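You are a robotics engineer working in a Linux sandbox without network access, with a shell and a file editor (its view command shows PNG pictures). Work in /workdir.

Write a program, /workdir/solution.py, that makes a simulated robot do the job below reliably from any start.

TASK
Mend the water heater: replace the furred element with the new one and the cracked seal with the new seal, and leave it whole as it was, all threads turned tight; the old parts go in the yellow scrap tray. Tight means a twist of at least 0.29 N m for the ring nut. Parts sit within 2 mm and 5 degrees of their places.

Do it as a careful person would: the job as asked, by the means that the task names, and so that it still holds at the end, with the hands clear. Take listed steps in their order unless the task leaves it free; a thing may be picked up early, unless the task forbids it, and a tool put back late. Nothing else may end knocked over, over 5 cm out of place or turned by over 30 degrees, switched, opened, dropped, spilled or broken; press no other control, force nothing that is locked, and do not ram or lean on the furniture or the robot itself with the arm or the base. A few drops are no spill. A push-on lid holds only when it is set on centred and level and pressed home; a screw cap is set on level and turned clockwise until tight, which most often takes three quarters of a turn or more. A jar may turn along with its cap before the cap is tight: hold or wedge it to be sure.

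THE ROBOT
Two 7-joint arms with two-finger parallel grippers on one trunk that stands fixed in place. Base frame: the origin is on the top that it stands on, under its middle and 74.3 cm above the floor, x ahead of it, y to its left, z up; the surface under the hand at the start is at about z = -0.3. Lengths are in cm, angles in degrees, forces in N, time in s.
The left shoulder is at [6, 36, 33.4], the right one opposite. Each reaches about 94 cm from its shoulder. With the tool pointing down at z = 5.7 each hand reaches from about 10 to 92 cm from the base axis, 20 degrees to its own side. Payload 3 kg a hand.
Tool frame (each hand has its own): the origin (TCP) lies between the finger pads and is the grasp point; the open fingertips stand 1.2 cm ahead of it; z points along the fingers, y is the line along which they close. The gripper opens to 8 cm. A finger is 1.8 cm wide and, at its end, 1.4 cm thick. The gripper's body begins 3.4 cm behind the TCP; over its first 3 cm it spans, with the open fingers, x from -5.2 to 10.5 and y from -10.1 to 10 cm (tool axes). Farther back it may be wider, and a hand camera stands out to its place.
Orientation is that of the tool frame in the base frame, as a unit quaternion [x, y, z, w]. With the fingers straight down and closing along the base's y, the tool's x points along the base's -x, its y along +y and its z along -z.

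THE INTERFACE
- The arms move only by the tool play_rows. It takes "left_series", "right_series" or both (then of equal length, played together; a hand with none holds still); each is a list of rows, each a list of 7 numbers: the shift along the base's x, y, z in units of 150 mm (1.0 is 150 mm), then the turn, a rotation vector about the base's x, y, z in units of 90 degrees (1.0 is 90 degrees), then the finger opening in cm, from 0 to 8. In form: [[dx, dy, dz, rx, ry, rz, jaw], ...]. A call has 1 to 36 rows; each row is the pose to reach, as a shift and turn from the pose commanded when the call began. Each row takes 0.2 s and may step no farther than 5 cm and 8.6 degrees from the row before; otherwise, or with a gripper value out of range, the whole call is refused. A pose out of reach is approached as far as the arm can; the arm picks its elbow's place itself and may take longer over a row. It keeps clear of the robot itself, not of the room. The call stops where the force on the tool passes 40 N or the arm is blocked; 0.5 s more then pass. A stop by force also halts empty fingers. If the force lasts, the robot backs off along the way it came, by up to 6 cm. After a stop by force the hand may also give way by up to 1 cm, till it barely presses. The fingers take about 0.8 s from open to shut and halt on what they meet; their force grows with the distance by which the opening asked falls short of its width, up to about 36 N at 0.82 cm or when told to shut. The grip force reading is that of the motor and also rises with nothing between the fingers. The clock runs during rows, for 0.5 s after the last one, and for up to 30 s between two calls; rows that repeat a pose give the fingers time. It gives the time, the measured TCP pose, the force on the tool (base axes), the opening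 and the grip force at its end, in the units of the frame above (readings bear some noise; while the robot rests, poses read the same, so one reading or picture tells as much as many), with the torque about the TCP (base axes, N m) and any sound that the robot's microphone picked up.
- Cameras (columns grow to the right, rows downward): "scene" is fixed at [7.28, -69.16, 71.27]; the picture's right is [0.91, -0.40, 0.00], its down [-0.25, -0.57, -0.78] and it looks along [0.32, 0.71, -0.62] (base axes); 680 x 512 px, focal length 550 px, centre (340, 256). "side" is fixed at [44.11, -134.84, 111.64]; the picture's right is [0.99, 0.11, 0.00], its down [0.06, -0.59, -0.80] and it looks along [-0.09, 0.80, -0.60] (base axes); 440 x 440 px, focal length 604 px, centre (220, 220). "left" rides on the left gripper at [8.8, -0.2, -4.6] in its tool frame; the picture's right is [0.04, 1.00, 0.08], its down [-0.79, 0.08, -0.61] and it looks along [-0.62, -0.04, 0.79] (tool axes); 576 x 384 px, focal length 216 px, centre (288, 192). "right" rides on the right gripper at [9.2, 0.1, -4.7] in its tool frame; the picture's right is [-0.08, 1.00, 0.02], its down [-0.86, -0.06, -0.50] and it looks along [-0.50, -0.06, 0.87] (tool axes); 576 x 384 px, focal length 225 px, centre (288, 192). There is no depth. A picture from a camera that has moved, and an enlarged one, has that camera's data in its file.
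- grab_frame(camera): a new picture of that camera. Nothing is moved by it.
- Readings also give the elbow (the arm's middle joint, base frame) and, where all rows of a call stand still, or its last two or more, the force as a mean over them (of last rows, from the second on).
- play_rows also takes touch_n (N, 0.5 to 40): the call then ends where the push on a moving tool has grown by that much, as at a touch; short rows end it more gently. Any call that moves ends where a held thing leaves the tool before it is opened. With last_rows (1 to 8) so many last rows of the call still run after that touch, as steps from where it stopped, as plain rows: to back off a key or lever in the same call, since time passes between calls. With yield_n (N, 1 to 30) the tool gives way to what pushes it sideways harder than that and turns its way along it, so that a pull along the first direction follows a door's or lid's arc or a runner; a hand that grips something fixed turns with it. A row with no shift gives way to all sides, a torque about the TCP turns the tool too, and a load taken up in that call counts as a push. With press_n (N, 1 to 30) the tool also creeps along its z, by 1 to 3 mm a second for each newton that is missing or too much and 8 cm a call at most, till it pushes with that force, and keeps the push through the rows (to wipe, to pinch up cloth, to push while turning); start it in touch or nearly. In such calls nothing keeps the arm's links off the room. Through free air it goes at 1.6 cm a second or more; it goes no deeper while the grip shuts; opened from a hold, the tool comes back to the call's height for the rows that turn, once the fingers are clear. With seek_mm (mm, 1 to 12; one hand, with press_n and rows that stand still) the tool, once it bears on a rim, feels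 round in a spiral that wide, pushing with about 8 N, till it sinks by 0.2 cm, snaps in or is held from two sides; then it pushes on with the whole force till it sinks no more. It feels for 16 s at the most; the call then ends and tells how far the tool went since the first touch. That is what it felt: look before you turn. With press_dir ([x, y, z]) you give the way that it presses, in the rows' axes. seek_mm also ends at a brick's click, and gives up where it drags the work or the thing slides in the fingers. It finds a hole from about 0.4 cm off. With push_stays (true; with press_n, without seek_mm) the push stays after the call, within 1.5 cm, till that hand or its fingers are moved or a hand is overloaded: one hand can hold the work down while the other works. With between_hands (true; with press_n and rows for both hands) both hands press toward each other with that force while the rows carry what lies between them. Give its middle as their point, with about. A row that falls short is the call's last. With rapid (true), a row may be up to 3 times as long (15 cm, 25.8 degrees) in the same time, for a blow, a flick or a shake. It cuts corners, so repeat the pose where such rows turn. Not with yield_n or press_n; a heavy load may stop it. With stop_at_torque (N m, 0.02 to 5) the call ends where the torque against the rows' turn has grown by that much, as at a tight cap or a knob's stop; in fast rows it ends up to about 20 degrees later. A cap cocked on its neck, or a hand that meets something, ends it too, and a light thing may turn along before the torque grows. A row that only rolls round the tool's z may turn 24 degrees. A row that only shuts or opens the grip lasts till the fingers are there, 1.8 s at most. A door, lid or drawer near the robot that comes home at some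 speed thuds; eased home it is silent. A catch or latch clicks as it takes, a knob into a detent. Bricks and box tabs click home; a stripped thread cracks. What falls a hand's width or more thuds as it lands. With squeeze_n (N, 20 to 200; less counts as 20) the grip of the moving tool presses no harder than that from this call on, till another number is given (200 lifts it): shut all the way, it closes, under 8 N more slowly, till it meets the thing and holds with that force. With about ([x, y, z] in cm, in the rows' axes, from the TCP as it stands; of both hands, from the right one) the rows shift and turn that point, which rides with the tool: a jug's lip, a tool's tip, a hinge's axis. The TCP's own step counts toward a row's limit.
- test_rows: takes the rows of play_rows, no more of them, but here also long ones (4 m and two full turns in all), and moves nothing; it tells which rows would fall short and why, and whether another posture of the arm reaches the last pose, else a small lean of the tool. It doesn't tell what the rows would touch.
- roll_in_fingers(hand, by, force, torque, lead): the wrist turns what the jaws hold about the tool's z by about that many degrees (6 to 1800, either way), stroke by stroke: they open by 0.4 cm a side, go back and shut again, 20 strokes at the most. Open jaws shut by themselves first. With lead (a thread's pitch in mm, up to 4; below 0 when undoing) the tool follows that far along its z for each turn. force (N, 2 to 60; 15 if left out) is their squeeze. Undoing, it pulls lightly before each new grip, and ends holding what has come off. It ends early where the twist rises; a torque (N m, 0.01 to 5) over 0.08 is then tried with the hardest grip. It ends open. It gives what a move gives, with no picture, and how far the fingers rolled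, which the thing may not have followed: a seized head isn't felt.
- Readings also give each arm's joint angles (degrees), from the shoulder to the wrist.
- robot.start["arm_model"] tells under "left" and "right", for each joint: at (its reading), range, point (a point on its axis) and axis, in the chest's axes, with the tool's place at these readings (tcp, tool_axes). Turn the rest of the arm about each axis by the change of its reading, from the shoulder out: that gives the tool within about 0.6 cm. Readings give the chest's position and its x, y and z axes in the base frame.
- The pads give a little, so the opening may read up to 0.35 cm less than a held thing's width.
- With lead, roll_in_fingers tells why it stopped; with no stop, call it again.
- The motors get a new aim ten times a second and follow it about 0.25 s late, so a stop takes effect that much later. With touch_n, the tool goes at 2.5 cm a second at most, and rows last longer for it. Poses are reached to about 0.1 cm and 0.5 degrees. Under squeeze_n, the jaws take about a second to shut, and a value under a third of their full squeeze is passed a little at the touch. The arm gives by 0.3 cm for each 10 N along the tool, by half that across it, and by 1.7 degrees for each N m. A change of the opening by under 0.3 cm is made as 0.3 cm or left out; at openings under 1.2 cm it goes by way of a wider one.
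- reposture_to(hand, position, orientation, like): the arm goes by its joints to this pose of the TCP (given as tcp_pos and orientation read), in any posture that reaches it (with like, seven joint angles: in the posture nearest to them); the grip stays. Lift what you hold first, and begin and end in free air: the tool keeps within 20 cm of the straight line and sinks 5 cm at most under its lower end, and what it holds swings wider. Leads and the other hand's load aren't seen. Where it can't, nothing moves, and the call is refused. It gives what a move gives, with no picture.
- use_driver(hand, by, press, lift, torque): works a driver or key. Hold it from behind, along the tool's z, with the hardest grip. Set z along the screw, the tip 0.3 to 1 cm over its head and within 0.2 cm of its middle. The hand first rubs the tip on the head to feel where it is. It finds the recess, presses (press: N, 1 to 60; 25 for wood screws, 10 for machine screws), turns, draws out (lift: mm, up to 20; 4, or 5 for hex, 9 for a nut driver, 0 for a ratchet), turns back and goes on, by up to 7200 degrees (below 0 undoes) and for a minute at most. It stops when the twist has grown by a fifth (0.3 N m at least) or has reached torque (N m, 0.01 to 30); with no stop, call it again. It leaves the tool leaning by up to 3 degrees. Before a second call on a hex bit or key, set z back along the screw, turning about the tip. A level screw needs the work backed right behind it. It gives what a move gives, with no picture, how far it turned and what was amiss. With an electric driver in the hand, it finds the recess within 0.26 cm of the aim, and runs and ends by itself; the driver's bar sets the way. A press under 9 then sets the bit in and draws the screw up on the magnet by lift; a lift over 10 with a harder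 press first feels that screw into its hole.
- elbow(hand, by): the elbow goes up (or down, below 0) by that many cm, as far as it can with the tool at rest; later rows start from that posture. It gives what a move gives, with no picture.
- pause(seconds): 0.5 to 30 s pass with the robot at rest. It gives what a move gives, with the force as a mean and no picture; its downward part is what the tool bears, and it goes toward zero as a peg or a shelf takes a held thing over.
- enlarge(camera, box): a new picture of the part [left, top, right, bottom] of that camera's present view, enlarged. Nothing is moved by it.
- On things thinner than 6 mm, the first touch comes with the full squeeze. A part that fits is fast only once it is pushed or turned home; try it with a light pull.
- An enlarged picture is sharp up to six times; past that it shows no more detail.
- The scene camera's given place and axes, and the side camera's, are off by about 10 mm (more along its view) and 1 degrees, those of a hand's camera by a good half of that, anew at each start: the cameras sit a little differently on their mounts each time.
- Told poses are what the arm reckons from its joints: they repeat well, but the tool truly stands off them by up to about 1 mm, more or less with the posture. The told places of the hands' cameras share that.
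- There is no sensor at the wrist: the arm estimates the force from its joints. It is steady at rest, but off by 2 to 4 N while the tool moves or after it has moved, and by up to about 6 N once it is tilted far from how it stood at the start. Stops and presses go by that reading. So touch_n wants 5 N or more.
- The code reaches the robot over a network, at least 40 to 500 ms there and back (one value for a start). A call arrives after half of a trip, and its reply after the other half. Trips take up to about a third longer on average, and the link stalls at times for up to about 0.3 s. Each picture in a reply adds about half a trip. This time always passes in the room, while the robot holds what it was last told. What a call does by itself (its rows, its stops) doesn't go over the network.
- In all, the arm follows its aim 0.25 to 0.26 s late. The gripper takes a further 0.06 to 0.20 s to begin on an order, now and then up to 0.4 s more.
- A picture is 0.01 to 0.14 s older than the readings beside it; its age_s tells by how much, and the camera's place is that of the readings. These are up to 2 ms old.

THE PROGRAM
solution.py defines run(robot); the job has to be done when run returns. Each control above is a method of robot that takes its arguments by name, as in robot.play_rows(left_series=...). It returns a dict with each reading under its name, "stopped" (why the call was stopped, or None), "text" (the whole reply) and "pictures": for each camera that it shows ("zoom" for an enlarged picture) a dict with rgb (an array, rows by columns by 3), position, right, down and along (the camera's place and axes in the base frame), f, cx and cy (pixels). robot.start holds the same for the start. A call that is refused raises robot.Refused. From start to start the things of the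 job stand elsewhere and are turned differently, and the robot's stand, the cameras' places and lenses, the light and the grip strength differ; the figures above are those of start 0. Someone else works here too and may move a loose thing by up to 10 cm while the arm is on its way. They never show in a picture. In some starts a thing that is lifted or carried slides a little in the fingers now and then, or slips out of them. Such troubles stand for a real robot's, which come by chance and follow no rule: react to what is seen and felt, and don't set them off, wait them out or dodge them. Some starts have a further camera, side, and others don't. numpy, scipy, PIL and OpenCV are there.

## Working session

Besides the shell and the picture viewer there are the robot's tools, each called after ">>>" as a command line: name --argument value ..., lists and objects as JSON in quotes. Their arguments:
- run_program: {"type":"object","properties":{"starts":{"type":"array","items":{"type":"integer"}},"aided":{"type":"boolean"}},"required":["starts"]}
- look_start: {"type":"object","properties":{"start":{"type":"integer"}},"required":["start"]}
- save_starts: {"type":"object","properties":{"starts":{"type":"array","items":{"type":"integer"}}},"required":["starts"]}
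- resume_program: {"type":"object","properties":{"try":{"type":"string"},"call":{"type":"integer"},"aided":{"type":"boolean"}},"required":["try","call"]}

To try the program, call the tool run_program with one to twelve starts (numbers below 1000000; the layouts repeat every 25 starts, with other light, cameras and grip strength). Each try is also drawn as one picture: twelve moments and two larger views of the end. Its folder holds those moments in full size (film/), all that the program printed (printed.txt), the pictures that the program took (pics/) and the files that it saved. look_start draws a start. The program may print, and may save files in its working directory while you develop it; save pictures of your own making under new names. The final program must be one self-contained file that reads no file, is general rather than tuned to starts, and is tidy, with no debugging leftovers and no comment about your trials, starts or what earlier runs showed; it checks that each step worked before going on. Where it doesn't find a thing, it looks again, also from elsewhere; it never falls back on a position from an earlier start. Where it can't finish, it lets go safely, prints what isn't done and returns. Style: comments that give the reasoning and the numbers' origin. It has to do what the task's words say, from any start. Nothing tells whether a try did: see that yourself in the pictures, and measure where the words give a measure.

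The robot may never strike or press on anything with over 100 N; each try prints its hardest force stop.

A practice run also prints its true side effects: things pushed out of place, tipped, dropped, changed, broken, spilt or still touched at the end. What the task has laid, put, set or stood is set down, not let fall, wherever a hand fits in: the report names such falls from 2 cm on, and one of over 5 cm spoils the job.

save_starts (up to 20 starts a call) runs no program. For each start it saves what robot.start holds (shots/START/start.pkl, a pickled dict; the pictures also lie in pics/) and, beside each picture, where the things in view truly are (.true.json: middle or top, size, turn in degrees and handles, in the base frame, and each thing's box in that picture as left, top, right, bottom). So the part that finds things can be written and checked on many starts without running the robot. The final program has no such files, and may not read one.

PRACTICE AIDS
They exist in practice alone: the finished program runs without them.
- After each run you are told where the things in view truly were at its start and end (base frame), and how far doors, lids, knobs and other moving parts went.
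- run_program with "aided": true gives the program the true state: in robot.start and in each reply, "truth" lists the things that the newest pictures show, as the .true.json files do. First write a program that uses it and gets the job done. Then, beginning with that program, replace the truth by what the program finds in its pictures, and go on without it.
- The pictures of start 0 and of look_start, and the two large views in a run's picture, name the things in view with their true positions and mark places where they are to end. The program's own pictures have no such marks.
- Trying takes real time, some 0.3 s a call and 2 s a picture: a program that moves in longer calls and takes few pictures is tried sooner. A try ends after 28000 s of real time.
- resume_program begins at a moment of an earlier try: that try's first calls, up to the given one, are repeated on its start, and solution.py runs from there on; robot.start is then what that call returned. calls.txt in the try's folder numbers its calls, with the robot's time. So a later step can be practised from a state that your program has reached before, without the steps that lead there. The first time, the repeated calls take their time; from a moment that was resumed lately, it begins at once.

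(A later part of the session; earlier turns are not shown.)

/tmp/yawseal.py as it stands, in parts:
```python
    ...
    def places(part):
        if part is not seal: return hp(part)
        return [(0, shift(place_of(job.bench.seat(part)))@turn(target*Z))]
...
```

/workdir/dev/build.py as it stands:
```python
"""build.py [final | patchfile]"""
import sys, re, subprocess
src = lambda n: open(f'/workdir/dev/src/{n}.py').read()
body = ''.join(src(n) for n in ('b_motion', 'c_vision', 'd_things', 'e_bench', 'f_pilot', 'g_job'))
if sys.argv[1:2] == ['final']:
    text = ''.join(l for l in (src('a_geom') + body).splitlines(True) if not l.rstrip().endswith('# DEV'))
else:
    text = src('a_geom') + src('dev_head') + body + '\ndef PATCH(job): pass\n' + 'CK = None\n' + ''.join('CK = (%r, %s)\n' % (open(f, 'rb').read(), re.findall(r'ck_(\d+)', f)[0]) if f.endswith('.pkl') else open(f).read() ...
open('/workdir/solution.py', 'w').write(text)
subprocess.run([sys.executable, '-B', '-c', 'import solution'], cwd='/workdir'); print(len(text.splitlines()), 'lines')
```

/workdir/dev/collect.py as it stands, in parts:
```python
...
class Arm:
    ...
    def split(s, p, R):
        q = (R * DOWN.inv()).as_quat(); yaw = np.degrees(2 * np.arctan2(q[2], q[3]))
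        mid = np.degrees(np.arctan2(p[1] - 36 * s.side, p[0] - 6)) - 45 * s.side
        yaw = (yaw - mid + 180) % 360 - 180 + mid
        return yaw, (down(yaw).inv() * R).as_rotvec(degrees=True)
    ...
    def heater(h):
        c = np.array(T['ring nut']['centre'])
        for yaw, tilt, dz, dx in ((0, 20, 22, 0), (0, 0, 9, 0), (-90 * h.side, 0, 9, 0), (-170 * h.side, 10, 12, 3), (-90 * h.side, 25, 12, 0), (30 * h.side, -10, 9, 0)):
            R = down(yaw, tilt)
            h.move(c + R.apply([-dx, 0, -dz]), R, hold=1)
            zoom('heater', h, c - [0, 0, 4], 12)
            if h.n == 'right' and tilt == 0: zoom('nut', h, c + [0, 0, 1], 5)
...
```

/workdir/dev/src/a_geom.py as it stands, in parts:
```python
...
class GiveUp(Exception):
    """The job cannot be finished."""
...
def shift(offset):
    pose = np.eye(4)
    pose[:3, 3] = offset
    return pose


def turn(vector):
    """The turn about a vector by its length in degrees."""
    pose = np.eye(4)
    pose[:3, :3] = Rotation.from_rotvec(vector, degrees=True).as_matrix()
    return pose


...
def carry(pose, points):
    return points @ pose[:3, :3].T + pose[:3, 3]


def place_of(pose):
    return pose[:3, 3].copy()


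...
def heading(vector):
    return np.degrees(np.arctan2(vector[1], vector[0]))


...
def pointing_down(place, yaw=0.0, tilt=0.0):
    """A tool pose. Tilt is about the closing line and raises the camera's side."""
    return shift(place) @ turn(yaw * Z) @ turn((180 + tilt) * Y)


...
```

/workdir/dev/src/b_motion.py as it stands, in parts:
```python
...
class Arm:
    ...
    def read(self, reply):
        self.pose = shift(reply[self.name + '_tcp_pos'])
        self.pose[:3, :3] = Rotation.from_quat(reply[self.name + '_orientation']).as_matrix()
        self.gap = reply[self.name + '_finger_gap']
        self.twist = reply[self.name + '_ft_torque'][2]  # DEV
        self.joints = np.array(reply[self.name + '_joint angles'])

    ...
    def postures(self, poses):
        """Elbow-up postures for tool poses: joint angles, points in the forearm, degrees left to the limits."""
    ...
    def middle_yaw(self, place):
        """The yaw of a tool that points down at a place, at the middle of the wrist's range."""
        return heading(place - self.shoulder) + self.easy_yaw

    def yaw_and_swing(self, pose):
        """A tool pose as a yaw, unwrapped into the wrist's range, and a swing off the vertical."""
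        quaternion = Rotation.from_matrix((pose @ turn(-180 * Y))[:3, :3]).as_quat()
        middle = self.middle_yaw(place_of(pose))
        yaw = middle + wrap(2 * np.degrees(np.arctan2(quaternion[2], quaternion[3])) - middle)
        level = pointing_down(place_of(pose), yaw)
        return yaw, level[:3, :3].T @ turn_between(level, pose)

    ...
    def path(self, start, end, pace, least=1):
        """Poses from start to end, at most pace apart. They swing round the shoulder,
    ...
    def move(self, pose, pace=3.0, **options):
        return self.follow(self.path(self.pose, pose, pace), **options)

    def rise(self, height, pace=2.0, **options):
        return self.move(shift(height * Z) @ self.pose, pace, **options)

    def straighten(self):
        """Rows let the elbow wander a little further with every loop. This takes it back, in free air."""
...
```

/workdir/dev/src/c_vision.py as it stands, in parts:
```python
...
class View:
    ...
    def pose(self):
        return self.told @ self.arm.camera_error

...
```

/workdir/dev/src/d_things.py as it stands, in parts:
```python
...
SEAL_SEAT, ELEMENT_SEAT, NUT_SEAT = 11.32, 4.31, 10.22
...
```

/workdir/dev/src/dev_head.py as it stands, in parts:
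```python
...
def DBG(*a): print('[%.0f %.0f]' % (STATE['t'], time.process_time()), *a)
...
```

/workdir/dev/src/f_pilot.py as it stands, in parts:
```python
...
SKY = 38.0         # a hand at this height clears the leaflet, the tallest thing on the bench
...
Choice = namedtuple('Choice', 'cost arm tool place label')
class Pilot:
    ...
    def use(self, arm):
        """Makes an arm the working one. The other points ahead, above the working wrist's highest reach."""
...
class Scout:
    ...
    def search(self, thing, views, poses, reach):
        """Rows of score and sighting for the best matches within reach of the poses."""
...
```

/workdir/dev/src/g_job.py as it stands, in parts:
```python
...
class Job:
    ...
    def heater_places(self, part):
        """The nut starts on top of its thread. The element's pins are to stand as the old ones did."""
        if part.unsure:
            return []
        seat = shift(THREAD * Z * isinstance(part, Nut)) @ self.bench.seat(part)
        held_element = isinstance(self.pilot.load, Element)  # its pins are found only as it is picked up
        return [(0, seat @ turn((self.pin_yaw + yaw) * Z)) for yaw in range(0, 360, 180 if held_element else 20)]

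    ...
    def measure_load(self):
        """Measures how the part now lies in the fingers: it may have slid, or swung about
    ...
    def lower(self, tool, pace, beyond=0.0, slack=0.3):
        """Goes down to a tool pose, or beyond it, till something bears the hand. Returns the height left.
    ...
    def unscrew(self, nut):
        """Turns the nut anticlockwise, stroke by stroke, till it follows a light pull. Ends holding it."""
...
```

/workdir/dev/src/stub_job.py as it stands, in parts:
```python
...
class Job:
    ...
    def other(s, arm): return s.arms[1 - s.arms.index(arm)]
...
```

```bash
cd /workdir && sed -n 14,75p runs/099_start419/log.txt | cut -c1-190; grep -n "def LOG" -A4 dev/src/dev_head.py | cut -c200-500
```

```text
[543 2]    in hand [-0.01  0.01 -0.02] [0.1 0.1 0. ]
[544 2]   saw#5 ring nut  [26.84 -9.62 18.5 ] lean 0.2 yaw -124.1 s 1.065 [0.92] ERR [ 0.04  0.08 -0.03] tilt 0 dyaw -17.1
[544 2]    in hand [ 0.03  0.01 -0.01] [-0.   0.1  0. ]
[547 2]   saw#6 ring nut  [26.89 -9.53 18.51] lean 0.1 yaw -50.9 s 1.065 [0.97] ERR [-0.01  0.06 -0.02] tilt 0 dyaw -17.9
[547 2]    in hand [-0.  0.  0.] [-0.1 -0.1 -0. ]
[548 2]   saw#7 ring nut  [26.83 -9.57 18.46] lean 0.1 yaw -50.5 s 1.065 [0.98] ERR [0.03 0.03 0.03] tilt 0 dyaw -17.5
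[548 2]    in hand [-0.01  0.01 -0.  ] [ 0. -0.  0.]
[555 2]       r [26.78, -9.58, 15.76] F [0.2, -0.6, -1.5] T 0.08 gap 5.99 39.1 [  38  -17   16  167    9   30 -113] [6.0]   
[556 2]       r [26.74, -9.57, 15.53] F [-0.2, 0.8, -1.1] T 0.09 gap 5.99 38.1 [  38  -16   16  167    9   29 -113] [6.0]   
[556 2]    lower False 0.07
[558 2]   LAND [ 0.  -0.1  1.9] 1 yaw 63 -123 left -0.27 [-0.9, -0.6, 0.7] [0.27, -0.07, -0.06] ['limit at 120']
[575 2]       r [26.84, -9.58, 15.86] F [1.4, 1.2, -1.8] T -0.1 gap 6.14 36.3 [  48  -17    4  167    2   29 -157] [8]   
[581 2]   saw#8 ring nut  [26.78 -9.56 18.03] lean 0.3 yaw -68.5 s 1.065 [0.95] ERR [-0.02  0.05 -0.  ] tilt 0 dyaw 28.5
[581 2]    in hand [-0.05  0.02  0.38] [-0.2  0.4 -0. ]
[582 2]   saw#9 ring nut  [26.79 -9.55 18.37] lean 0.3 yaw -68.5 s 1.065 [0.96] ERR [-0.01  0.06 -0.06] tilt 0 dyaw 28.5
[582 2]    in hand [-0.01 -0.01 -0.03] [ 0. -0.  0.]
[588 2]       r [26.86, -9.6, 16.3] F [2.1, 1.1, -3.1] T -0.01 gap 6.14 35.5 [  36  -18   18  167   12   30 -100] [6.0]   
[590 2]       r [26.87, -9.58, 16.03] F [3.2, 1.8, -2.6] T 0.03 gap 6.14 35.8 [  36  -18   18  167   12   30 -100] [6.0]   
[590 2]    lower False 0.02
[592 2]   LAND [ 0.  -0.1  1.8] 1 yaw 46 173 left -0.22 [2.8, 0.4, -1.0] [0.13, 0.22, -0.09] ['asked']
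[602 2]       r [26.88, -9.5, 14.9] F [0.0, 1.2, -1.5] T -0.34 gap 5.99 38.0 [ 14 -18  44 166  26  30  24] [] the force on the tool   
[610 2]       r [26.91, -10.57, 14.97] F [0.3, 1.1, 0.0] T 0.04 gap 5.99 38.1 [ 29 -17  26 168  15  28 -49] [] the force on the tool   
[626 2]       r [26.81, -9.55, 15.86] F [2.1, 0.2, -3.5] T -0.06 gap 6.14 35.0 [  47  -17    5  168    3   29 -157] [8]   
[634 3]   saw#10 ring nut  [26.81 -9.57 18.09] lean 0.2 yaw -159.0 s 1.065 [0.9] ERR [ 0.02  0.02 -0.04] tilt 0 dyaw -88.0
[634 3]    in hand [-0.02 -0.05  0.35] [ 0.2  0.3 -0. ]
[636 3]   saw#11 ring nut  [26.81 -9.64 18.36] lean 0.5 yaw -159.0 s 1.065 [0.92] ERR [ 0.11  0.07 -0.07] tilt 0 dyaw -88.0
[636 3]    in hand [ 0.01  0.   -0.  ] [-0.1  0.1  0. ]
[642 3]       r [26.81, -9.67, 16.31] F [-1.2, 1.9, 0.6] T 0.04 gap 6.14 34.8 [ 18 -22  40 167  26  33 -18] [6.0]   
[643 3]       r [26.82, -9.66, 16.04] F [-1.2, 1.5, -0.9] T 0.01 gap 6.14 35.0 [ 18 -21  40 167  26  32 -18] [6.0]   
[643 3]    lower False 0.03
[646 3]   LAND [ 0.  -0.2  1.8] 1 yaw -45 19 left -0.13 [1.1, 0.9, 0.5] [-0.01, -0.08, 0.0] ['asked']
[660 3]       r [26.84, -9.64, 15.82] F [2.5, -0.4, -0.4] T -0.22 gap 6.07 34.2 [  41  -17   12  167    7   29 -160] [8]   
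[669 3]   saw#12 ring nut  [26.88 -9.6  18.07] lean 0.4 yaw 176.0 s 1.065 [0.94] ERR [ 0.09  0.01 -0.06] tilt 0 dyaw 68.0
[669 3]    in hand [-0.05  0.06  0.37] [-0.1  0.5  0. ]
[670 3]   saw#13 ring nut  [26.87 -9.62 18.39] lean 0.4 yaw 176.0 s 1.065 [0.94] ERR [ 0.08  0.08 -0.04] tilt 0 dyaw 68.0
[670 3]    in hand [ 0.02 -0.01 -0.02] [-0.  0.  0.]
[676 3]       r [26.9, -9.56, 16.28] F [1.2, -0.6, -0.7] T -0.08 gap 6.07 33.7 [  7 -25  53 166  36  35   0] [6.0]   
[677 3]       r [26.89, -9.54, 15.99] F [1.1, -0.6, -0.6] T 0.07 gap 6.07 34.2 [  7 -25  54 166  35  35   0] [6.0]   
[677 3]    lower False 0.02
[680 3]   LAND [ 0.  -0.1  1.8] 0 yaw -70 -162 left -0.26 [0.1, -1.1, 0.9] [0.37, 0.23, 0.07] ['asked']
[692 3]       r [26.9, -9.45, 15.07] F [5.9, -0.3, -1.2] T 0.06 gap 5.99 36.8 [  34  -16   20  167   11   28 -163] [8] the force on the tool   
[711 3]       r [26.85, -9.51, 15.92] F [1.5, -3.8, -0.9] T 0.03 gap 6.1 39.3 [  36  -17   18  167   11   30 -163] [8]   
[718 3]   saw#14 ring nut  [26.87 -9.55 18.2 ] lean 0.4 yaw -130.0 s 1.065 [0.92] ERR [ 0.08  0.06 -0.04] tilt 0 dyaw 37.0
[718 3]    in hand [ 0.02 -0.05  0.18] [-0.1  0.4 -0. ]
[719 4]   saw#15 ring nut  [26.89 -9.57 18.41] lean 0.2 yaw -130.4 s 1.065 [0.93] ERR [ 0.09  0.03 -0.02] tilt 0 dyaw 37.6
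[719 4]    in hand [ 0.02 -0.03 -0.  ] [-0.   0.1 -0. ]
[726 4]       r [26.75, -9.6, 16.14] F [2.5, 1.3, -1.2] T 0.03 gap 6.1 38.5 [ 12 -24  48 166  32  34 -52] [6.0]   
[726 4]       r [26.74, -9.57, 15.9] F [2.6, 0.6, -0.7] T 0.13 gap 6.1 39.1 [ 12 -23  48 166  32  33 -51] [6.0]   
[726 4]    lower False 0.01
[729 4]   LAND [-0.1 -0.1  1.8] 1 yaw -15 -78 left -0.31 [2.8, -0.3, -2.1] [0.11, 0.21, 0.01] ['asked']
[742 4]       r [26.81, -9.56, 15.04] F [-0.6, -0.4, -2.7] T 0.12 gap 5.99 37.7 [  31  -16   25  167   14   28 -164] [8] the force on the tool   
[761 4]       r [26.82, -9.55, 15.84] F [2.4, -1.2, -1.9] T -0.07 gap 6.14 38.2 [  33  -18   22  167   13   30 -164] [8]   
[767 4]   saw#16 ring nut  [26.82 -9.56 18.25] lean 0.3 yaw -77.8 s 1.065 [0.98] ERR [0.02 0.04 0.02] tilt 0 dyaw -55.8
[767 4]    in hand [-0.05 -0.04  0.1 ] [ 0.1  0.4 -0. ]
[768 4]   saw#17 ring nut  [26.94 -9.55 18.41] lean 0.2 yaw -77.8 s 1.065 [0.98] ERR [ 0.04  0.06 -0.02] tilt 0 dyaw -55.8
[768 4]    in hand [ 0.03 -0.03  0.02] [-0. -0.  0.]
[774 4]       r [26.89, -9.54, 16.13] F [1.5, 2.2, 1.1] T 0.13 gap 6.14 38.9 [ 18 -21  40 166  25  33 -99] [6.0]   
[775 4]       r [26.88, -9.54, 15.79] F [1.0, 2.0, 1.1] T 0.17 gap 6.14 39.3 [ 17 -20  40 166  25  32 -99] [6.0]   
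[775 4]    lower False 0.03
[778 4]   LAND [ 0.  -0.1  1.8] 1 yaw 37 68 left -0.26 [1.2, 0.9, -0.3] [-0.11, 0.04, -0.08] ['asked']
[793 4]       r [26.88, -9.53, 15.09] F [1.2, 1.3, 0.5] T 0.13 gap 6.03 36.7 [  30  -16   26  167   15   28 -165] [8] the force on the tool   
[811 4]       r [26.85, -9.6, 15.85] F [2.5, -0.3, -2.3] T -0.06 gap 6.1 38.3 [  30  -18   26  167   16   30 -166] [8]   



 list(options.values()), (reply['stopped'] or '').split('): ')[-1][:22], odd or '', np.round(np.array(rows[-1][:3]) * 15, 2) if STATE['all'] else '')
```

```bash
cd /workdir && python3 - <<'E'
import re
for run in ('099_start419','098_start419'):
    last=None; out=[]
    print(run)
    for l in open(f'runs/{run}/log.txt'):
        m=re.search(r'gap ([\d.]+) ([\d.]+) \[(.*?)\] \[(.*?)\] ?(.*)',l)
        if m:
            last=m.group(1)
            if m.group(4)=='' and 'force' in m.group(5): print('  overload', l[:130].strip())
        if 'LAND' in l and 'stuck' not in l: out.append((last, re.findall(r'limit at (\d+)',l)))
    print(' '.join(g+('!'+j[0] if j else '') for g,j in out))
E
```

```text
099_start419
  overload [602 2]       r [26.88, -9.5, 14.9] F [0.0, 1.2, -1.5] T -0.34 gap 5.99 38.0 [ 14 -18  44 166  26  30  24] [] the force on the too
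  overload [610 2]       r [26.91, -10.57, 14.97] F [0.3, 1.1, 0.0] T 0.04 gap 5.99 38.1 [ 29 -17  26 168  15  28 -49] [] the force on the to
  overload [890 4]       r [27.78, -9.4, 14.86] F [2.9, 0.9, 0.4] T 0.0 gap 6.1 38.8 [-10 -31  72 163  51  39  10] [] the force on the tool
  overload [949 4]       r [26.95, -9.51, 15.1] F [0.0, 0.9, 2.4] T -0.08 gap 6.1 35.7 [  15  -19   43  166   26   30 -142] [] the force on t
  overload [1014 5]       r [26.88, -9.48, 15.04] F [0.2, 1.1, 1.6] T -0.13 gap 6.14 35.9 [   8  -21   51  166   32   31 -167] [] the force o
  overload [1046 5]       r [27.71, -10.22, 15.02] F [3.4, 0.2, -0.4] T -0.08 gap 6.03 39.3 [  -2  -26   62  165   41   35 -113] [] the force
  overload [1058 5]       r [27.5, -10.08, 15.04] F [-3.5, 6.6, 0.2] T -0.07 gap 5.99 37.4 [  -1  -26   62  165   41   35 -115] [] the force
  overload [1103 5]       r [26.95, -9.47, 15.05] F [0.1, -0.1, -0.9] T -0.05 gap 6.03 37.3 [   2  -24   59  165   38   34 -148] [] the force
  overload [1118 5]       r [26.86, -9.51, 15.1] F [3.1, 0.3, 0.4] T -0.02 gap 5.96 38.2 [   7  -22   54  166   34   32 -171] [] the force on
  overload [1130 5]       r [27.76, -9.38, 14.94] F [2.2, 1.0, 0.0] T -0.04 gap 6.1 39.4 [-17 -49  81 161  66  53   1] [] the force on the to
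  overload [1187 6]       r [27.82, -9.35, 14.86] F [-2.6, -2.8, 0.8] T -0.05 gap 5.99 37.8 [-19 -56  83 160  71  59  -4] [] the force on the
  overload [1244 6]       r [27.78, -9.43, 14.93] F [4.3, -0.7, 0.0] T -0.15 gap 6.1 39.0 [-19 -58  83 160  72  62  -2] [] the force on the t
  overload [1701 9]       r [27.58, -9.37, 14.95] F [-10.5, -5.8, 3.8] T -0.03 gap 5.99 37.0 [-21 -79  85 159  82  81 -11] [] the force on th
  overload [2263 13]       r [27.61, -9.55, 15.01] F [-12.6, 0.1, 2.0] T -0.07 gap 5.99 32.3 [ -20  -69   84  160   77   71 -174] [] the forc
  overload [2394 14]       r [27.55, -10.23, 14.96] F [-4.9, 8.1, 1.9] T -0.12 gap 5.99 31.4 [ -21  -74   84  160   79   76 -134] [] the forc
5.99!120 6.14 6.14 6.07 6.1 6.14 6.1 6.14 6.07 6.1 6.07 5.99 6.03 6.03 6.14 6.1 6.14 6.14 5.99 5.99 6.14 6.1 6.14 6.1 6.07 5.99 6.14 5.99 6.07 6.03 6.14 6.14 6.1 6.1 6.1 6.14 6.1 6.14 6.1 6.14
098_start419
  overload [597 2]       r [27.14, -9.5, 14.57] F [-0.6, -1.1, -0.9] T -0.12 gap 6.1 39.3 [  6 -20  53 166  32  30  29] [] the force on the t
  overload [604 2]       r [26.76, -9.57, 14.57] F [-0.1, 1.2, -0.8] T 0.0 gap 6.1 33.7 [ 14 -18  45 166  27  30   0] [] the force on the too
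  overload [612 2]       r [27.67, -9.08, 14.57] F [0.6, 2.1, -1.8] T -0.18 gap 6.1 36.6 [ 12 -16  45 166  25  28   7] [] the force on the to
  overload [619 2]       r [27.36, -9.38, 14.57] F [0.0, 0.9, -2.2] T -0.02 gap 5.96 38.2 [ 11 -17  47 166  27  29  21] [] the force on the t
  overload [876 3]       r [27.4, -10.52, 14.58] F [0.7, -1.7, 0.6] T -0.29 gap 5.99 38.8 [ 16 -18  40 167  24  28 -80] [] the force on the t
  overload [1129 4]       r [27.14, -10.37, 15.01] F [2.9, -2.2, -0.6] T -0.14 gap 6.1 35.7 [ 31 -17  24 168  14  28 -66] [] the force on the
5.99 6.07 6.03 5.99 6.14 6.14 6.03 5.99 5.99 5.99 5.99 5.99 5.99!117 5.96 5.96!48 5.96 5.96 5.96!146 5.99 5.96 5.99 5.99 5.99 6.03 6.07 6.07 6.07 6.1 6.1 6.1 6.1 6.1 6.1 6.1 6.1 6.1 6.1 6.1 6.1 6.1 6.1 6.1 6.07 6.1 6.07 6.1 6.1 6.1 6.1 6.1 6.1!41 6.1 6.1 6.07 6.07 6.07 6.07 6.07 6.07 6.07
```

```bash
cd /workdir && python3 - <<'E'
import re,glob,collections,numpy as np
S=collections.defaultdict(lambda: dict(n=0,ov=0,el=[],pos=None,arm=collections.Counter()))
for f in sorted(glob.glob('runs/*/log.txt')):
    run,start=map(int,re.findall(r'(\d+)_start(\d+)',f)[0])
    if run<50 or run>92: continue
    L=open(f).read().split('\n'); s=S[start%25]; got=False
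    ov=0
    for l in L:
        m=re.search(r' ([rl]) \[(.*?)\] F .*gap ([\d.]+) ([\d.]+) \[(.*?)\] \[(.*?)\] ?(.*)',l)
        if not m: continue
        if m.group(6) in('0.35','0.45'):
            got=True; s['el'].append(int(m.group(5).split()[3])); s['pos']=m.group(2); s['arm'][m.group(1)]+=1
        if m.group(6) in('','0.35','0.45') and 'the force' in m.group(7) and float(m.group(3))>5: ov+=1
    if got: s['n']+=1; s['ov']+=ov
for k,s in sorted(S.items(), key=lambda e:-np.mean(e[1]['el'] or [0])): print(k,s['n'],'overloads',s['ov'],'elbow',round(np.mean(s['el'] or [0])),s['pos'],dict(s['arm']))
E
cat runs/091_start417/printed.txt | tail -3
```

```text
19 6 overloads 0 elbow 166 26.81, -9.55, 13.95 {'r': 44}
3 4 overloads 0 elbow 163 32.32, -10.91, 12.1 {'r': 39}
9 4 overloads 0 elbow 159 31.36, -7.4, 14.03 {'r': 28}
7 3 overloads 0 elbow 157 29.38, -3.84, 13.12 {'r': 24}
13 4 overloads 0 elbow 154 33.45, -4.78, 13.73 {'r': 36}
14 3 overloads 0 elbow 154 34.93, -6.98, 13.76 {'r': 24}
17 4 overloads 0 elbow 152 30.33, -1.78, 13.46 {'r': 32}
11 2 overloads 1 elbow 150 36.66, -5.37, 12.04 {'r': 18}
6 3 overloads 0 elbow 149 35.1, -3.08, 12.57 {'r': 21}
12 3 overloads 0 elbow 149 33.56, -1.5, 12.29 {'r': 32}
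8 4 overloads 0 elbow 148 32.11, 0.27, 13.38 {'l': 14, 'r': 24}
22 3 overloads 0 elbow 148 34.43, -1.84, 13.47 {'r': 24}
20 2 overloads 0 elbow 148 32.38, 0.17, 12.66 {'r': 20}
5 3 overloads 0 elbow 145 36.18, -3.18, 13.94 {'l': 8, 'r': 16}
16 3 overloads 0 elbow 144 35.91, -0.05, 13.0 {'r': 27}
4 5 overloads 0 elbow 141 33.14, 2.83, 14.06 {'r': 48}
15 3 overloads 0 elbow 141 36.05, 0.55, 12.53 {'r': 23}
0 4 overloads 0 elbow 140 34.02, 2.65, 13.26 {'r': 40}
21 4 overloads 1 elbow 140 32.61, 4.92, 14.14 {'r': 29}
10 3 overloads 0 elbow 136 32.49, 6.63, 13.35 {'r': 28}
23 3 overloads 0 elbow 135 34.63, 6.46, 11.31 {'r': 29}
1 3 overloads 0 elbow 133 36.12, 6.56, 14.48 {'r': 25}
2 2 overloads 0 elbow 132 33.64, 8.73, 13.13 {'r': 16}
18 4 overloads 0 elbow 132 36.17, 7.01, 13.28 {'r': 34}
24 2 overloads 0 elbow 130 35.14, 9.08, 13.21 {'r': 14}
Trying again to put the cracked seal in the tray: the cracked seal does not come free.
The heater is mended, and the old parts are in the tray.
```

```bash
cd /workdir && cat > dev/exp_land4.py <<'E'
def PATCH(job):
    import re
    HAND = 'left'
    pickings, regrip = job.pilot.pickings, job.regrip
    job.pilot.pickings = lambda *a: (c for c in pickings(*a) if c.arm.name == HAND)
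    def flat(nut, yaw):
        for d in range(0, 60, 6):
            regrip(nut, yaw + d - 20)
            if job.arm.gap < 6.01: break
    job.regrip = flat
    def land(tool, height):
        arm, nut, pilot = job.arm, job.bench.nut, job.pilot; rng = np.random.default_rng(2)
        want = job.heater_places(nut)[0][1]; mid = arm.middle_yaw(place_of(want))
        for k in range(30):
            off = np.r_[rng.uniform(-0.08, 0.08, 2), 0]; yaw = rng.uniform(-60, 60)
            try:
                arm.rise(10); arm.straighten()
                arm.move(shift(place_of(arm.pose) - 10 * Z) @ turn((mid + yaw - arm.yaw_and_swing(arm.pose)[0]) * Z) @ shift(-place_of(arm.pose)) @ arm.pose)
                for _ in range(2):
                    job.measure_load()
                    t = shift(place_of(want) + off) @ turn(heading(nut.pose[:3, 0]) * Z) @ np.linalg.inv(pilot.in_hand)
                    if not _: arm.move(shift(height * Z) @ t)
                arm.move(shift(height * Z) @ t); job.lower(shift(0.6 * Z) @ t, 0.3); gap = arm.gap
                rows = arm.rows(arm.pose, arm.path(arm.pose, shift(-0.8 * Z) @ t, 0.12)[:36])
                r = job.robot.play_rows(**{arm.name + '_series': np.array(rows).tolist()}, touch_n=6); arm.read(r)
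                DBG('  LAND', arm.name, gap, 'yaw', round(yaw), 'left', round(arm.pose[2, 3] - t[2, 3], 2), r[arm.name + '_force'], round(arm.joints[3]), re.findall(r'limit at \d+|asked', r['stopped'] or ''))
                nut.pose = want; job.unscrew(nut)
                pilot.in_hand = np.linalg.inv(arm.pose) @ nut.pose; arm.rise(height - 0.5, pace=0.5)
            except Setback as s:
                DBG('  LAND setback', s); break
        raise GiveUp('done')
    job.land = land; job.withdraw = lambda: None
E
python3 dev/build.py dev/exp_land4.py runs/092_start419/ck_276.pkl
```

```text
1882 lines
```

>>> resume_program --try "092_start419" --call 276 --aided true

```text
start 419: the program ran to its end; ended at 2458 s after 1101 calls; force stops 4, the hardest at 49 N; side effects: wj ht nut is still touched; picture: runs/100_start419/film.png
truly, at the start (base frame, cm): new seal middle [16.1, -20.5, -0.1], turned 161.0 degrees; new element middle [43.6, -19.6, 1.7], turned -141.0 degrees; ring nut middle [26.8, -9.5, 11.9], turned -95.0 degrees; furred element middle [26.8, -9.5, 10.4], turned -95.0 degrees; yellow scrap tray top [24.5, 19.4, -0.2], turned -111.0 degrees; leaflet middle [50.9, 24.4, 12.9], turned -94.0 degrees; element stand middle [27.1, -30.6, 4.2], turned -18.0 degrees
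truly, at the end (base frame, cm): new seal middle [26.9, -9.5, 12.0], turned 78.0 degrees; new element middle [26.9, -9.5, 10.4], turned -92.0 degrees; ring nut middle [26.8, -9.6, 20.1], turned -158.0 degrees; furred element middle [30.6, 19.4, 6.1], turned -10.0 degrees; cracked seal middle [19.3, 19.3, 0.3], turned -110.0 degrees; yellow scrap tray top [24.5, 19.4, -0.2], turned -111.0 degrees; element stand middle [27.1, -30.6, 4.2], turned -18.0 degrees; yellow scrap tray middle [24.5, 19.4, 0.9], turned -111.0 degrees; leaflet middle [50.9, 24.4, 12.9], turned -94.0 degrees
Stopped: done. Not done: screw the ring nut on tight; see that the old parts are still in the tray.
[2458 11] end elbow (35.52, 523.8) press None
```

```bash
cd /workdir && grep LAND runs/100_start419/log.txt | cut -c1-110; sed -i "s/HAND = 'left'/HAND = 'right'/" dev/exp_land4.py; python3 dev/build.py dev/exp_land4.py runs/092_start419/ck_276.pkl
```

```text
[576 4]   LAND left 5.99 yaw 38 left -0.35 [-2.2, 1.1, 3.1] 121 ['asked']
[629 5]   LAND left 6.07 yaw 27 left -0.33 [-1.3, 2.1, 0.9] 137 ['asked']
[666 5]   LAND left 6.07 yaw -27 left -0.36 [-3.2, 2.6, 1.2] 138 ['asked']
[709 5]   LAND left 6.1 yaw -42 left -0.34 [-3.4, 2.6, 0.6] 137 ['asked']
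[828 5]   LAND left 5.99 yaw -9 left -0.35 [-2.2, 1.9, 0.1] 137 ['asked']
[892 5]   LAND left 5.99 yaw 22 left -0.39 [-0.9, -0.5, -0.4] 138 ['asked']
[959 6]   LAND left 5.99 yaw -18 left -0.37 [-2.8, 1.3, -0.2] 137 ['asked']
[1010 6]   LAND left 6.07 yaw 33 left -0.3 [-3.1, 1.2, -0.3] 138 ['asked']
[1087 6]   LAND left 5.99 yaw -3 left -0.36 [-2.3, 3.1, 0.7] 137 ['asked']
[1131 7]   LAND left 6.14 yaw -47 left -0.38 [-3.8, 5.1, -0.3] 137 ['asked']
[1176 7]   LAND left 6.1 yaw 22 left -0.33 [-1.6, 3.1, 0.1] 138 ['asked']
[1270 7]   LAND left 5.99 yaw -11 left -0.37 [-2.2, 2.4, 1.8] 137 ['asked']
[1305 7]   LAND left 6.14 yaw 43 left -0.36 [-1.0, 2.8, 0.8] 137 ['asked']
[1383 7]   LAND left 5.99 yaw 14 left -0.19 [-2.2, 1.4, 0.4] 137 ['asked']
[1439 8]   LAND left 5.99 yaw 23 left -0.37 [-4.1, 0.4, 2.4] 137 ['asked']
[1518 8]   LAND left 5.99 yaw -34 left -0.32 [-1.6, 3.5, 2.1] 137 ['asked']
[1582 8]   LAND left 5.99 yaw 24 left -0.35 [-1.9, 3.0, -0.6] 137 ['asked']
[1639 8]   LAND left 5.99 yaw 40 left -0.36 [-0.5, 2.6, -0.9] 138 ['asked']
[1696 8]   LAND left 5.99 yaw 11 left -0.33 [-2.8, 1.1, 0.9] 138 ['asked']
[1790 9]   LAND left 5.99 yaw -36 left -0.34 [-1.9, 2.5, -0.2] 137 ['asked']
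[1884 9]   LAND left 5.99 yaw 12 left -0.33 [-2.0, 2.1, 1.1] 137 ['asked']
[1942 9]   LAND left 6.14 yaw 40 left -0.35 [-0.6, 2.3, 1.9] 137 ['asked']
[2016 9]   LAND left 5.99 yaw -1 left -0.37 [-1.8, 1.5, 0.4] 138 ['asked']
[2119 10]   LAND left 5.99 yaw 52 left -0.37 [-1.0, 1.7, -0.2] 137 ['asked']
[2183 10]   LAND left 6.07 yaw 14 left -0.36 [-2.5, 0.7, -0.4] 137 ['asked']
[2235 10]   LAND left 5.99 yaw -33 left -0.32 [0.4, 0.9, -0.3] 137 ['asked']
[2304 10]   LAND left 5.99 yaw -55 left -0.36 [-2.3, 3.1, 1.6] 137 ['asked']
[2353 11]   LAND left 6.1 yaw 34 left -0.3 [-2.3, 3.2, 0.0] 137 ['asked']
[2394 11]   LAND left 6.1 yaw -59 left -0.36 [-1.1, 2.9, 0.2] 137 ['asked']
[2435 11]   LAND left 6.14 yaw -53 left -0.32 [-2.0, 3.2, -0.1] 137 ['asked']
1882 lines
```

>>> resume_program --try "092_start419" --call 276 --aided true

```text
start 419: the program ran to its end; ended at 2127 s after 965 calls; force stops 24, the hardest at 58 N; side effects: wj ht nut is still touched; picture: runs/101_start419/film.png
truly, at the start (base frame, cm): new seal middle [16.1, -20.5, -0.1], turned 161.0 degrees; new element middle [43.6, -19.6, 1.7], turned -141.0 degrees; ring nut middle [26.8, -9.5, 11.9], turned -95.0 degrees; furred element middle [26.8, -9.5, 10.4], turned -95.0 degrees; yellow scrap tray top [24.5, 19.4, -0.2], turned -111.0 degrees; leaflet middle [50.9, 24.4, 12.9], turned -94.0 degrees; element stand middle [27.1, -30.6, 4.2], turned -18.0 degrees
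truly, at the end (base frame, cm): new seal middle [26.8, -9.6, 12.0], turned 78.0 degrees; new element middle [26.8, -9.6, 10.4], turned -90.0 degrees; ring nut middle [26.8, -9.5, 12.8], turned 154.0 degrees; furred element middle [30.6, 19.4, 6.1], turned -10.0 degrees; cracked seal middle [19.3, 19.3, 0.3], turned -110.0 degrees; yellow scrap tray top [24.5, 19.4, -0.2], turned -111.0 degrees; element stand middle [27.1, -30.6, 4.2], turned -18.0 degrees; yellow scrap tray middle [24.5, 19.4, 0.9], turned -111.0 degrees; leaflet middle [50.9, 24.4, 12.9], turned -94.0 degrees
Stopped: done. Not done: screw the ring nut on tight; see that the old parts are still in the tray.
[2127 8] end elbow (35.52, 523.0) press None
```

```bash
cd /workdir && grep LAND runs/101_start419/log.txt | cut -c1-110; cp dev/final_v2.py solution.py
```

```text
[559 2]   LAND right 5.99 yaw 38 left -0.28 [1.3, 0.5, 0.1] 167 ['asked']
[689 2]   LAND right 5.96 yaw 27 left -0.31 [-0.3, 0.1, 1.1] 166 ['asked']
[742 2]   LAND right 6.07 yaw -27 left -0.16 [2.2, -1.9, -0.1] 164 ['asked']
[791 3]   LAND right 6.14 yaw -42 left -0.25 [5.4, 0.6, 1.6] 162 ['asked']
[978 3]   LAND right 5.99 yaw -9 left -0.2 [0.7, -2.5, -1.5] 164 ['asked']
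[1012 3]   LAND right 5.96 yaw 22 left -0.28 [-1.5, 1.5, 2.3] 164 ['asked']
[1151 4]   LAND right 5.99 yaw -18 left -0.29 [4.2, -0.9, 0.3] 162 ['asked']
[1217 4]   LAND right 5.99 yaw 33 left -0.3 [1.9, -5.9, 6.6] 166 ['asked']
[1294 4]   LAND right 6.14 yaw -3 left -0.32 [4.1, -0.5, 0.0] 164 ['asked']
[1350 5]   LAND right 6.1 yaw -47 left -0.21 [2.7, 0.4, -4.3] 161 ['asked']
[1404 5]   LAND right 5.99 yaw 22 left -0.27 [1.2, -0.4, 1.6] 165 ['asked']
[1462 6]   LAND right 6.1 yaw -11 left -0.29 [-0.2, -1.9, 1.7] 164 ['asked']
[1739 6]   LAND right 5.99 yaw 43 left -0.33 [-0.7, -0.6, 0.4] 164 ['asked']
[1834 7]   LAND right 5.99 yaw 14 left -0.32 [0.5, 0.0, 2.4] 165 ['asked']
[1967 7]   LAND right 6.1 yaw 23 left -0.3 [1.6, 0.0, 1.1] 165 ['asked']
[2127 8]   LAND setback the ring nut does not come off
```

```bash
cd /workdir && python3 - <<'E'
import sys; sys.path.insert(0,'dev'); from ed import sub
sub('f_pilot', """                other.rise(max(0, SKY - other.pose[2, 3]), pace=4)
""", """                with contextlib.suppress(Setback):  # at full stretch it falls a little short, but is high enough
                    other.rise(max(0, SKY - other.pose[2, 3]), pace=4)
""")
sub('f_pilot', """CARRY = 1.5 """, """FOLDED = 160       # degrees at the elbow, 14 short of its limit: from there on the forearm lies along the upper arm
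CARRY = 1.5 """)
sub('f_pilot', """    def pickings(self, part, places, margin):
        \"\"\"Yields the ways to grip a part from which the same hand can set it on one of the places.\"\"\"
        choices = [Choice(cost, arm, tool, part.pose, label)
""", """    def folded_at_heater(self, arm):
        neck = carry(self.bench.heater.frame, SEAL_SEAT * Z)
        joints = arm.postures([pointing_down(neck, arm.middle_yaw(neck))])[0][0]
        return joints[3] > FOLDED

    def pickings(self, part, places, margin):
        \"\"\"Yields the ways to grip a part from which the same hand can set it on one of the places.
        An arm folded almost shut jolts on the rigid thread, so it rather leaves the nut to the other one.\"\"\"
        unfit = {arm: isinstance(part, Nut) and self.folded_at_heater(arm) for arm in self.arms}
        choices = [Choice(cost + 25 * unfit[arm], arm, tool, part.pose, label)
""")
E
python3 dev/build.py
```

```text
1858 lines
```

>>> run_program --starts '[444,469,494,519,428,453,478,503,434,459]'

```text
start 444: the program ran to its end; ended at 887 s after 435 calls; force stops 0; side effects: none; picture: runs/102_start444/film.png
truly, at the start (base frame, cm): new seal middle [16.0, -20.5, -0.1], turned 161.0 degrees; new element middle [43.6, -19.6, 1.7], turned -142.0 degrees; ring nut middle [26.8, -9.5, 11.9], turned -95.0 degrees; furred element middle [26.8, -9.5, 10.4], turned -95.0 degrees; yellow scrap tray top [24.6, 19.4, -0.2], turned -111.0 degrees; leaflet middle [50.9, 24.4, 12.9], turned -94.0 degrees; element stand middle [27.1, -30.6, 4.2], turned -18.0 degrees
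truly, at the end (base frame, cm): new seal middle [26.9, -9.5, 12.0], turned 60.0 degrees; new element middle [26.8, -9.5, 10.4], turned -95.0 degrees; ring nut middle [26.8, -9.5, 11.9], turned -147.0 degrees; furred element middle [30.5, 19.3, 6.1], turned -10.0 degrees; cracked seal middle [19.1, 19.4, 0.3], turned -110.0 degrees; yellow scrap tray top [24.6, 19.4, -0.2], turned -111.0 degrees
Trying again to fit the new element: stopped in row 6 (right hand): the held thing left the tool.
Trying again to fit the new element: stopped in row 7 (right hand): the held thing left the tool.
The heater is mended, and the old parts are in the tray.
[887 96] end elbow (38.71, 68.9) press None

start 469: the program ran to its end; ended at 836 s after 391 calls; force stops 0; side effects: none; picture: runs/102_start469/film.png
truly, at the start (base frame, cm): new seal middle [16.1, -20.5, -0.1], turned 161.0 degrees; new element middle [43.6, -19.6, 1.7], turned -141.0 degrees; ring nut middle [26.8, -9.5, 11.9], turned -95.0 degrees; furred element middle [26.8, -9.5, 10.4], turned -95.0 degrees; yellow scrap tray top [24.5, 19.4, -0.2], turned -111.0 degrees; leaflet middle [50.9, 24.4, 12.9], turned -94.0 degrees; element stand middle [27.1, -30.6, 4.2], turned -18.0 degrees
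truly, at the end (base frame, cm): new seal middle [26.8, -9.5, 12.0], turned 59.0 degrees; new element middle [26.8, -9.5, 10.4], turned -94.0 degrees; ring nut middle [26.8, -9.5, 11.9], turned -146.0 degrees; furred element middle [30.7, 19.6, 6.1], turned -11.0 degrees; cracked seal middle [19.1, 19.7, 0.3], turned -121.0 degrees; yellow scrap tray top [24.5, 19.4, -0.2], turned -111.0 degrees
The heater is mended, and the old parts are in the tray.
[836 75] end elbow (39.11, 48.0) press None

start 494: the program ran to its end; ended at 796 s after 394 calls; force stops 0; side effects: none; picture: runs/102_start494/film.png
truly, at the start (base frame, cm): new seal middle [16.0, -20.5, -0.1], turned 161.0 degrees; new element middle [43.6, -19.6, 1.7], turned -142.0 degrees; ring nut middle [26.8, -9.5, 11.9], turned -95.0 degrees; furred element middle [26.8, -9.5, 10.4], turned -95.0 degrees; yellow scrap tray top [24.6, 19.4, -0.2], turned -111.0 degrees; leaflet middle [50.9, 24.4, 12.9], turned -94.0 degrees; element stand middle [27.1, -30.6, 4.2], turned -18.0 degrees; yellow scrap tray middle [24.6, 19.4, 0.9], turned -111.0 degrees
truly, at the end (base frame, cm): new seal middle [26.8, -9.6, 12.0], turned 96.0 degrees; new element middle [26.8, -9.5, 10.4], turned -93.0 degrees; ring nut middle [26.8, -9.5, 11.9], turned -148.0 degrees; furred element middle [30.7, 19.6, 6.1], turned -11.0 degrees; cracked seal middle [18.0, 17.9, 0.3], turned -112.0 degrees; yellow scrap tray top [24.6, 19.4, -0.2], turned -111.0 degrees
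Trying again to fit the new seal: the new seal lies otherwise than the grip was chosen for.
The heater is mended, and the old parts are in the tray.
[796 85] end elbow (38.49, 104.3) press None

start 519: the program ran to its end; ended at 485 s after 230 calls; force stops 2, the hardest at 50 N; side effects: none; picture: runs/102_start519/film.png
truly, at the start (base frame, cm): new seal middle [16.0, -20.5, -0.1], turned 161.0 degrees; new element middle [43.6, -19.6, 1.7], turned -142.0 degrees; ring nut middle [26.8, -9.5, 11.9], turned -95.0 degrees; furred element middle [26.8, -9.5, 10.4], turned -95.0 degrees; yellow scrap tray top [24.6, 19.4, -0.2], turned -111.0 degrees; leaflet middle [50.9, 24.4, 12.9], turned -94.0 degrees; element stand middle [27.1, -30.6, 4.2], turned -18.0 degrees; yellow scrap tray middle [24.6, 19.4, 0.9], turned -111.0 degrees
truly, at the end (base frame, cm): new seal middle [16.0, -20.5, -0.1], turned 161.0 degrees; new element middle [43.6, -19.6, 1.7], turned -142.0 degrees; ring nut middle [45.0, -36.3, 1.1], turned -169.0 degrees; furred element middle [30.5, 19.4, 6.1], turned -10.0 degrees; cracked seal middle [26.8, -9.7, 12.0], turned -95.0 degrees; yellow scrap tray top [24.6, 19.4, -0.2], turned -111.0 degrees; element stand middle [27.1, -30.6, 4.2], turned -18.0 degrees; yellow scrap tray middle [24.6, 19.4, 0.9], turned -111.0 degrees
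Trying again to take the ring nut off: stopped in row 4 (left hand): the held thing left the tool.
Trying again to put the cracked seal in the tray: the cracked seal does not come free.
Stopped: there is no place to set the cracked seal down. Not done: put the cracked seal in the tray; fit the new seal; fit the new element; screw the 
[485 61] end elbow (37.89, 14.2) press None

start 428: the program ran to its end; ended at 860 s after 387 calls; force stops 0; side effects: none; picture: runs/102_start428/film.png
truly, at the start (base frame, cm): new seal middle [21.0, -6.0, -0.3], turned 63.0 degrees; new element middle [24.9, -36.5, 5.0], turned -159.0 degrees; ring nut middle [32.3, -10.9, 10.6], turned -94.0 degrees; furred element middle [32.3, -10.9, 9.2], turned -94.0 degrees; yellow scrap tray top [22.6, 15.8, -0.4], turned -69.0 degrees; element stand middle [35.0, -27.1, 3.5], turned -41.0 degrees; leaflet middle [59.4, 20.7, 12.6], turned -91.0 degrees
truly, at the end (base frame, cm): new seal middle [32.4, -10.9, 10.6], turned -142.0 degrees; new element middle [32.3, -11.0, 9.2], turned -96.0 degrees; ring nut middle [32.3, -10.9, 10.5], turned 54.0 degrees; furred element middle [27.3, 19.6, 5.4], turned 12.0 degrees; cracked seal middle [18.4, 11.9, 0.1], turned -69.0 degrees; yellow scrap tray top [22.6, 15.8, -0.4], turned -69.0 degrees
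Trying again to screw the ring nut on tight: stopped in row 5 (left hand): the held thing left the tool.
The heater is mended, and the old parts are in the tray.
[860 53] end elbow (38.72, 105.8) press None

start 453: the program ran to its end; ended at 746 s after 345 calls; force stops 0; side effects: none; picture: runs/102_start453/film.png
truly, at the start (base frame, cm): new seal middle [21.0, -6.0, -0.3], turned 63.0 degrees; new element middle [24.8, -36.5, 5.0], turned -159.0 degrees; ring nut middle [32.3, -11.0, 10.6], turned -94.0 degrees; furred element middle [32.3, -11.0, 9.2], turned -94.0 degrees; yellow scrap tray top [22.6, 15.8, -0.4], turned -69.0 degrees; leaflet middle [59.4, 20.7, 12.6], turned -91.0 degrees; element stand middle [35.0, -27.1, 3.5], turned -41.0 degrees
truly, at the end (base frame, cm): new seal middle [32.3, -11.0, 10.6], turned -139.0 degrees; new element middle [32.3, -11.0, 9.2], turned -95.0 degrees; ring nut middle [32.3, -11.0, 10.5], turned 94.0 degrees; furred element middle [27.4, 19.6, 5.4], turned 11.0 degrees; cracked seal middle [18.4, 12.1, 0.1], turned -68.0 degrees; yellow scrap tray top [22.7, 15.8, -0.4], turned -69.0 degrees
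The heater is mended, and the old parts are in the tray.
[746 52] end elbow (40.1, 102.7) press None

start 478: the program ran to its end; ended at 671 s after 338 calls; force stops 0; side effects: none; picture: runs/102_start478/film.png
truly, at the start (base frame, cm): new seal middle [21.0, -6.0, -0.3], turned 63.0 degrees; new element middle [24.9, -36.5, 5.0], turned -159.0 degrees; ring nut middle [32.3, -10.9, 10.6], turned -94.0 degrees; furred element middle [32.3, -10.9, 9.2], turned -94.0 degrees; yellow scrap tray top [22.6, 15.8, -0.4], turned -69.0 degrees; leaflet middle [59.4, 20.7, 12.6], turned -91.0 degrees; element stand middle [35.0, -27.1, 3.5], turned -41.0 degrees
truly, at the end (base frame, cm): new seal middle [32.3, -10.9, 10.6], turned -143.0 degrees; new element middle [32.3, -11.0, 9.2], turned -97.0 degrees; ring nut middle [32.3, -10.9, 10.5], turned 105.0 degrees; furred element middle [27.3, 19.6, 5.4], turned 11.0 degrees; cracked seal middle [18.4, 12.1, 0.1], turned -69.0 degrees; yellow scrap tray top [22.6, 15.8, -0.4], turned -69.0 degrees
The heater is mended, and the old parts are in the tray.
[671 56] end elbow (38.5, 96.2) press None

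start 503: the program ran to its end; ended at 784 s after 393 calls; force stops 0; side effects: none; picture: runs/102_start503/film.png
truly, at the start (base frame, cm): new seal middle [21.0, -6.0, -0.3], turned 63.0 degrees; new element middle [24.9, -36.5, 5.0], turned -159.0 degrees; ring nut middle [32.3, -10.9, 10.6], turned -94.0 degrees; furred element middle [32.3, -10.9, 9.2], turned -94.0 degrees; yellow scrap tray top [22.6, 15.8, -0.4], turned -69.0 degrees; leaflet middle [59.4, 20.7, 12.6], turned -91.0 degrees; element stand middle [35.0, -27.1, 3.5], turned -41.0 degrees
truly, at the end (base frame, cm): new seal middle [32.3, -10.9, 10.6], turned -102.0 degrees; new element middle [32.4, -10.9, 9.2], turned -95.0 degrees; ring nut middle [32.3, -10.9, 10.5], turned 12.0 degrees; furred element middle [27.3, 19.6, 5.4], turned -9.0 degrees; cracked seal middle [18.4, 12.1, 0.1], turned -71.0 degrees; yellow scrap tray top [22.6, 15.8, -0.4], turned -69.0 degrees
Trying again to fit the new seal: the new seal caught on something on the way down.
Trying again to screw the ring nut on tight: the ring nut is not where it was.
The heater is mended, and the old parts are in the tray.
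[784 58] end elbow (39.6, 784.3) press None

start 434: the program ran to its end; ended at 618 s after 326 calls; force stops 0; side effects: none; picture: runs/102_start434/film.png
truly, at the start (base frame, cm): new seal middle [54.7, -8.6, 0.2], turned 173.0 degrees; new element middle [48.5, -21.2, 2.0], turned -121.0 degrees; ring nut middle [31.3, -7.5, 12.2], turned -84.0 degrees; furred element middle [31.3, -7.5, 10.7], turned -84.0 degrees; yellow scrap tray top [15.7, 17.4, 0.1], turned -86.0 degrees; leaflet middle [49.8, 29.8, 12.9], turned -93.0 degrees; element stand middle [31.3, -25.8, 4.4], turned -83.0 degrees
truly, at the end (base frame, cm): new seal middle [31.4, -7.5, 12.3], turned -119.0 degrees; new element middle [31.4, -7.5, 10.7], turned -84.0 degrees; ring nut middle [31.3, -7.5, 12.2], turned 167.0 degrees; furred element middle [20.8, 20.3, 6.4], turned -146.0 degrees; cracked seal middle [10.9, 14.9, 0.6], turned -170.0 degrees; yellow scrap tray top [15.7, 17.5, 0.1], turned -86.0 degrees
The heater is mended, and the old parts are in the tray.
[618 61] end elbow (36.51, 404.7) press None

start 459: the program ran to its end; ended at 836 s after 444 calls; force stops 0; side effects: none; picture: runs/102_start459/film.png
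truly, at the start (base frame, cm): new seal middle [54.7, -8.6, 0.2], turned 173.0 degrees; new element middle [48.5, -21.2, 2.0], turned -121.0 degrees; ring nut middle [31.3, -7.5, 12.2], turned -84.0 degrees; furred element middle [31.3, -7.5, 10.7], turned -84.0 degrees; yellow scrap tray top [15.7, 17.4, 0.1], turned -86.0 degrees; leaflet middle [49.8, 29.8, 12.9], turned -93.0 degrees; element stand middle [31.3, -25.8, 4.4], turned -83.0 degrees
truly, at the end (base frame, cm): new seal middle [31.4, -7.5, 12.3], turned -119.0 degrees; new element middle [31.3, -7.5, 10.7], turned 94.0 degrees; ring nut middle [31.3, -7.5, 12.2], turned 169.0 degrees; furred element middle [20.8, 20.4, 6.4], turned -145.0 degrees; cracked seal middle [11.0, 12.7, 0.6], turned -146.0 degrees; yellow scrap tray top [15.7, 17.4, 0.1], turned -86.0 degrees
Trying again to fit the new element: stopped in row 6 (right hand): the held thing left the tool.
Trying again to fit the new element: stopped in row 2 (right hand): the held thing left the tool.
Trying again to fit the new element: stopped in row 19 (right hand): the held thing left the tool.
The heater is mended, and the old parts are in the tray.
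[836 85] end elbow (37.4, 318.2) press None
```

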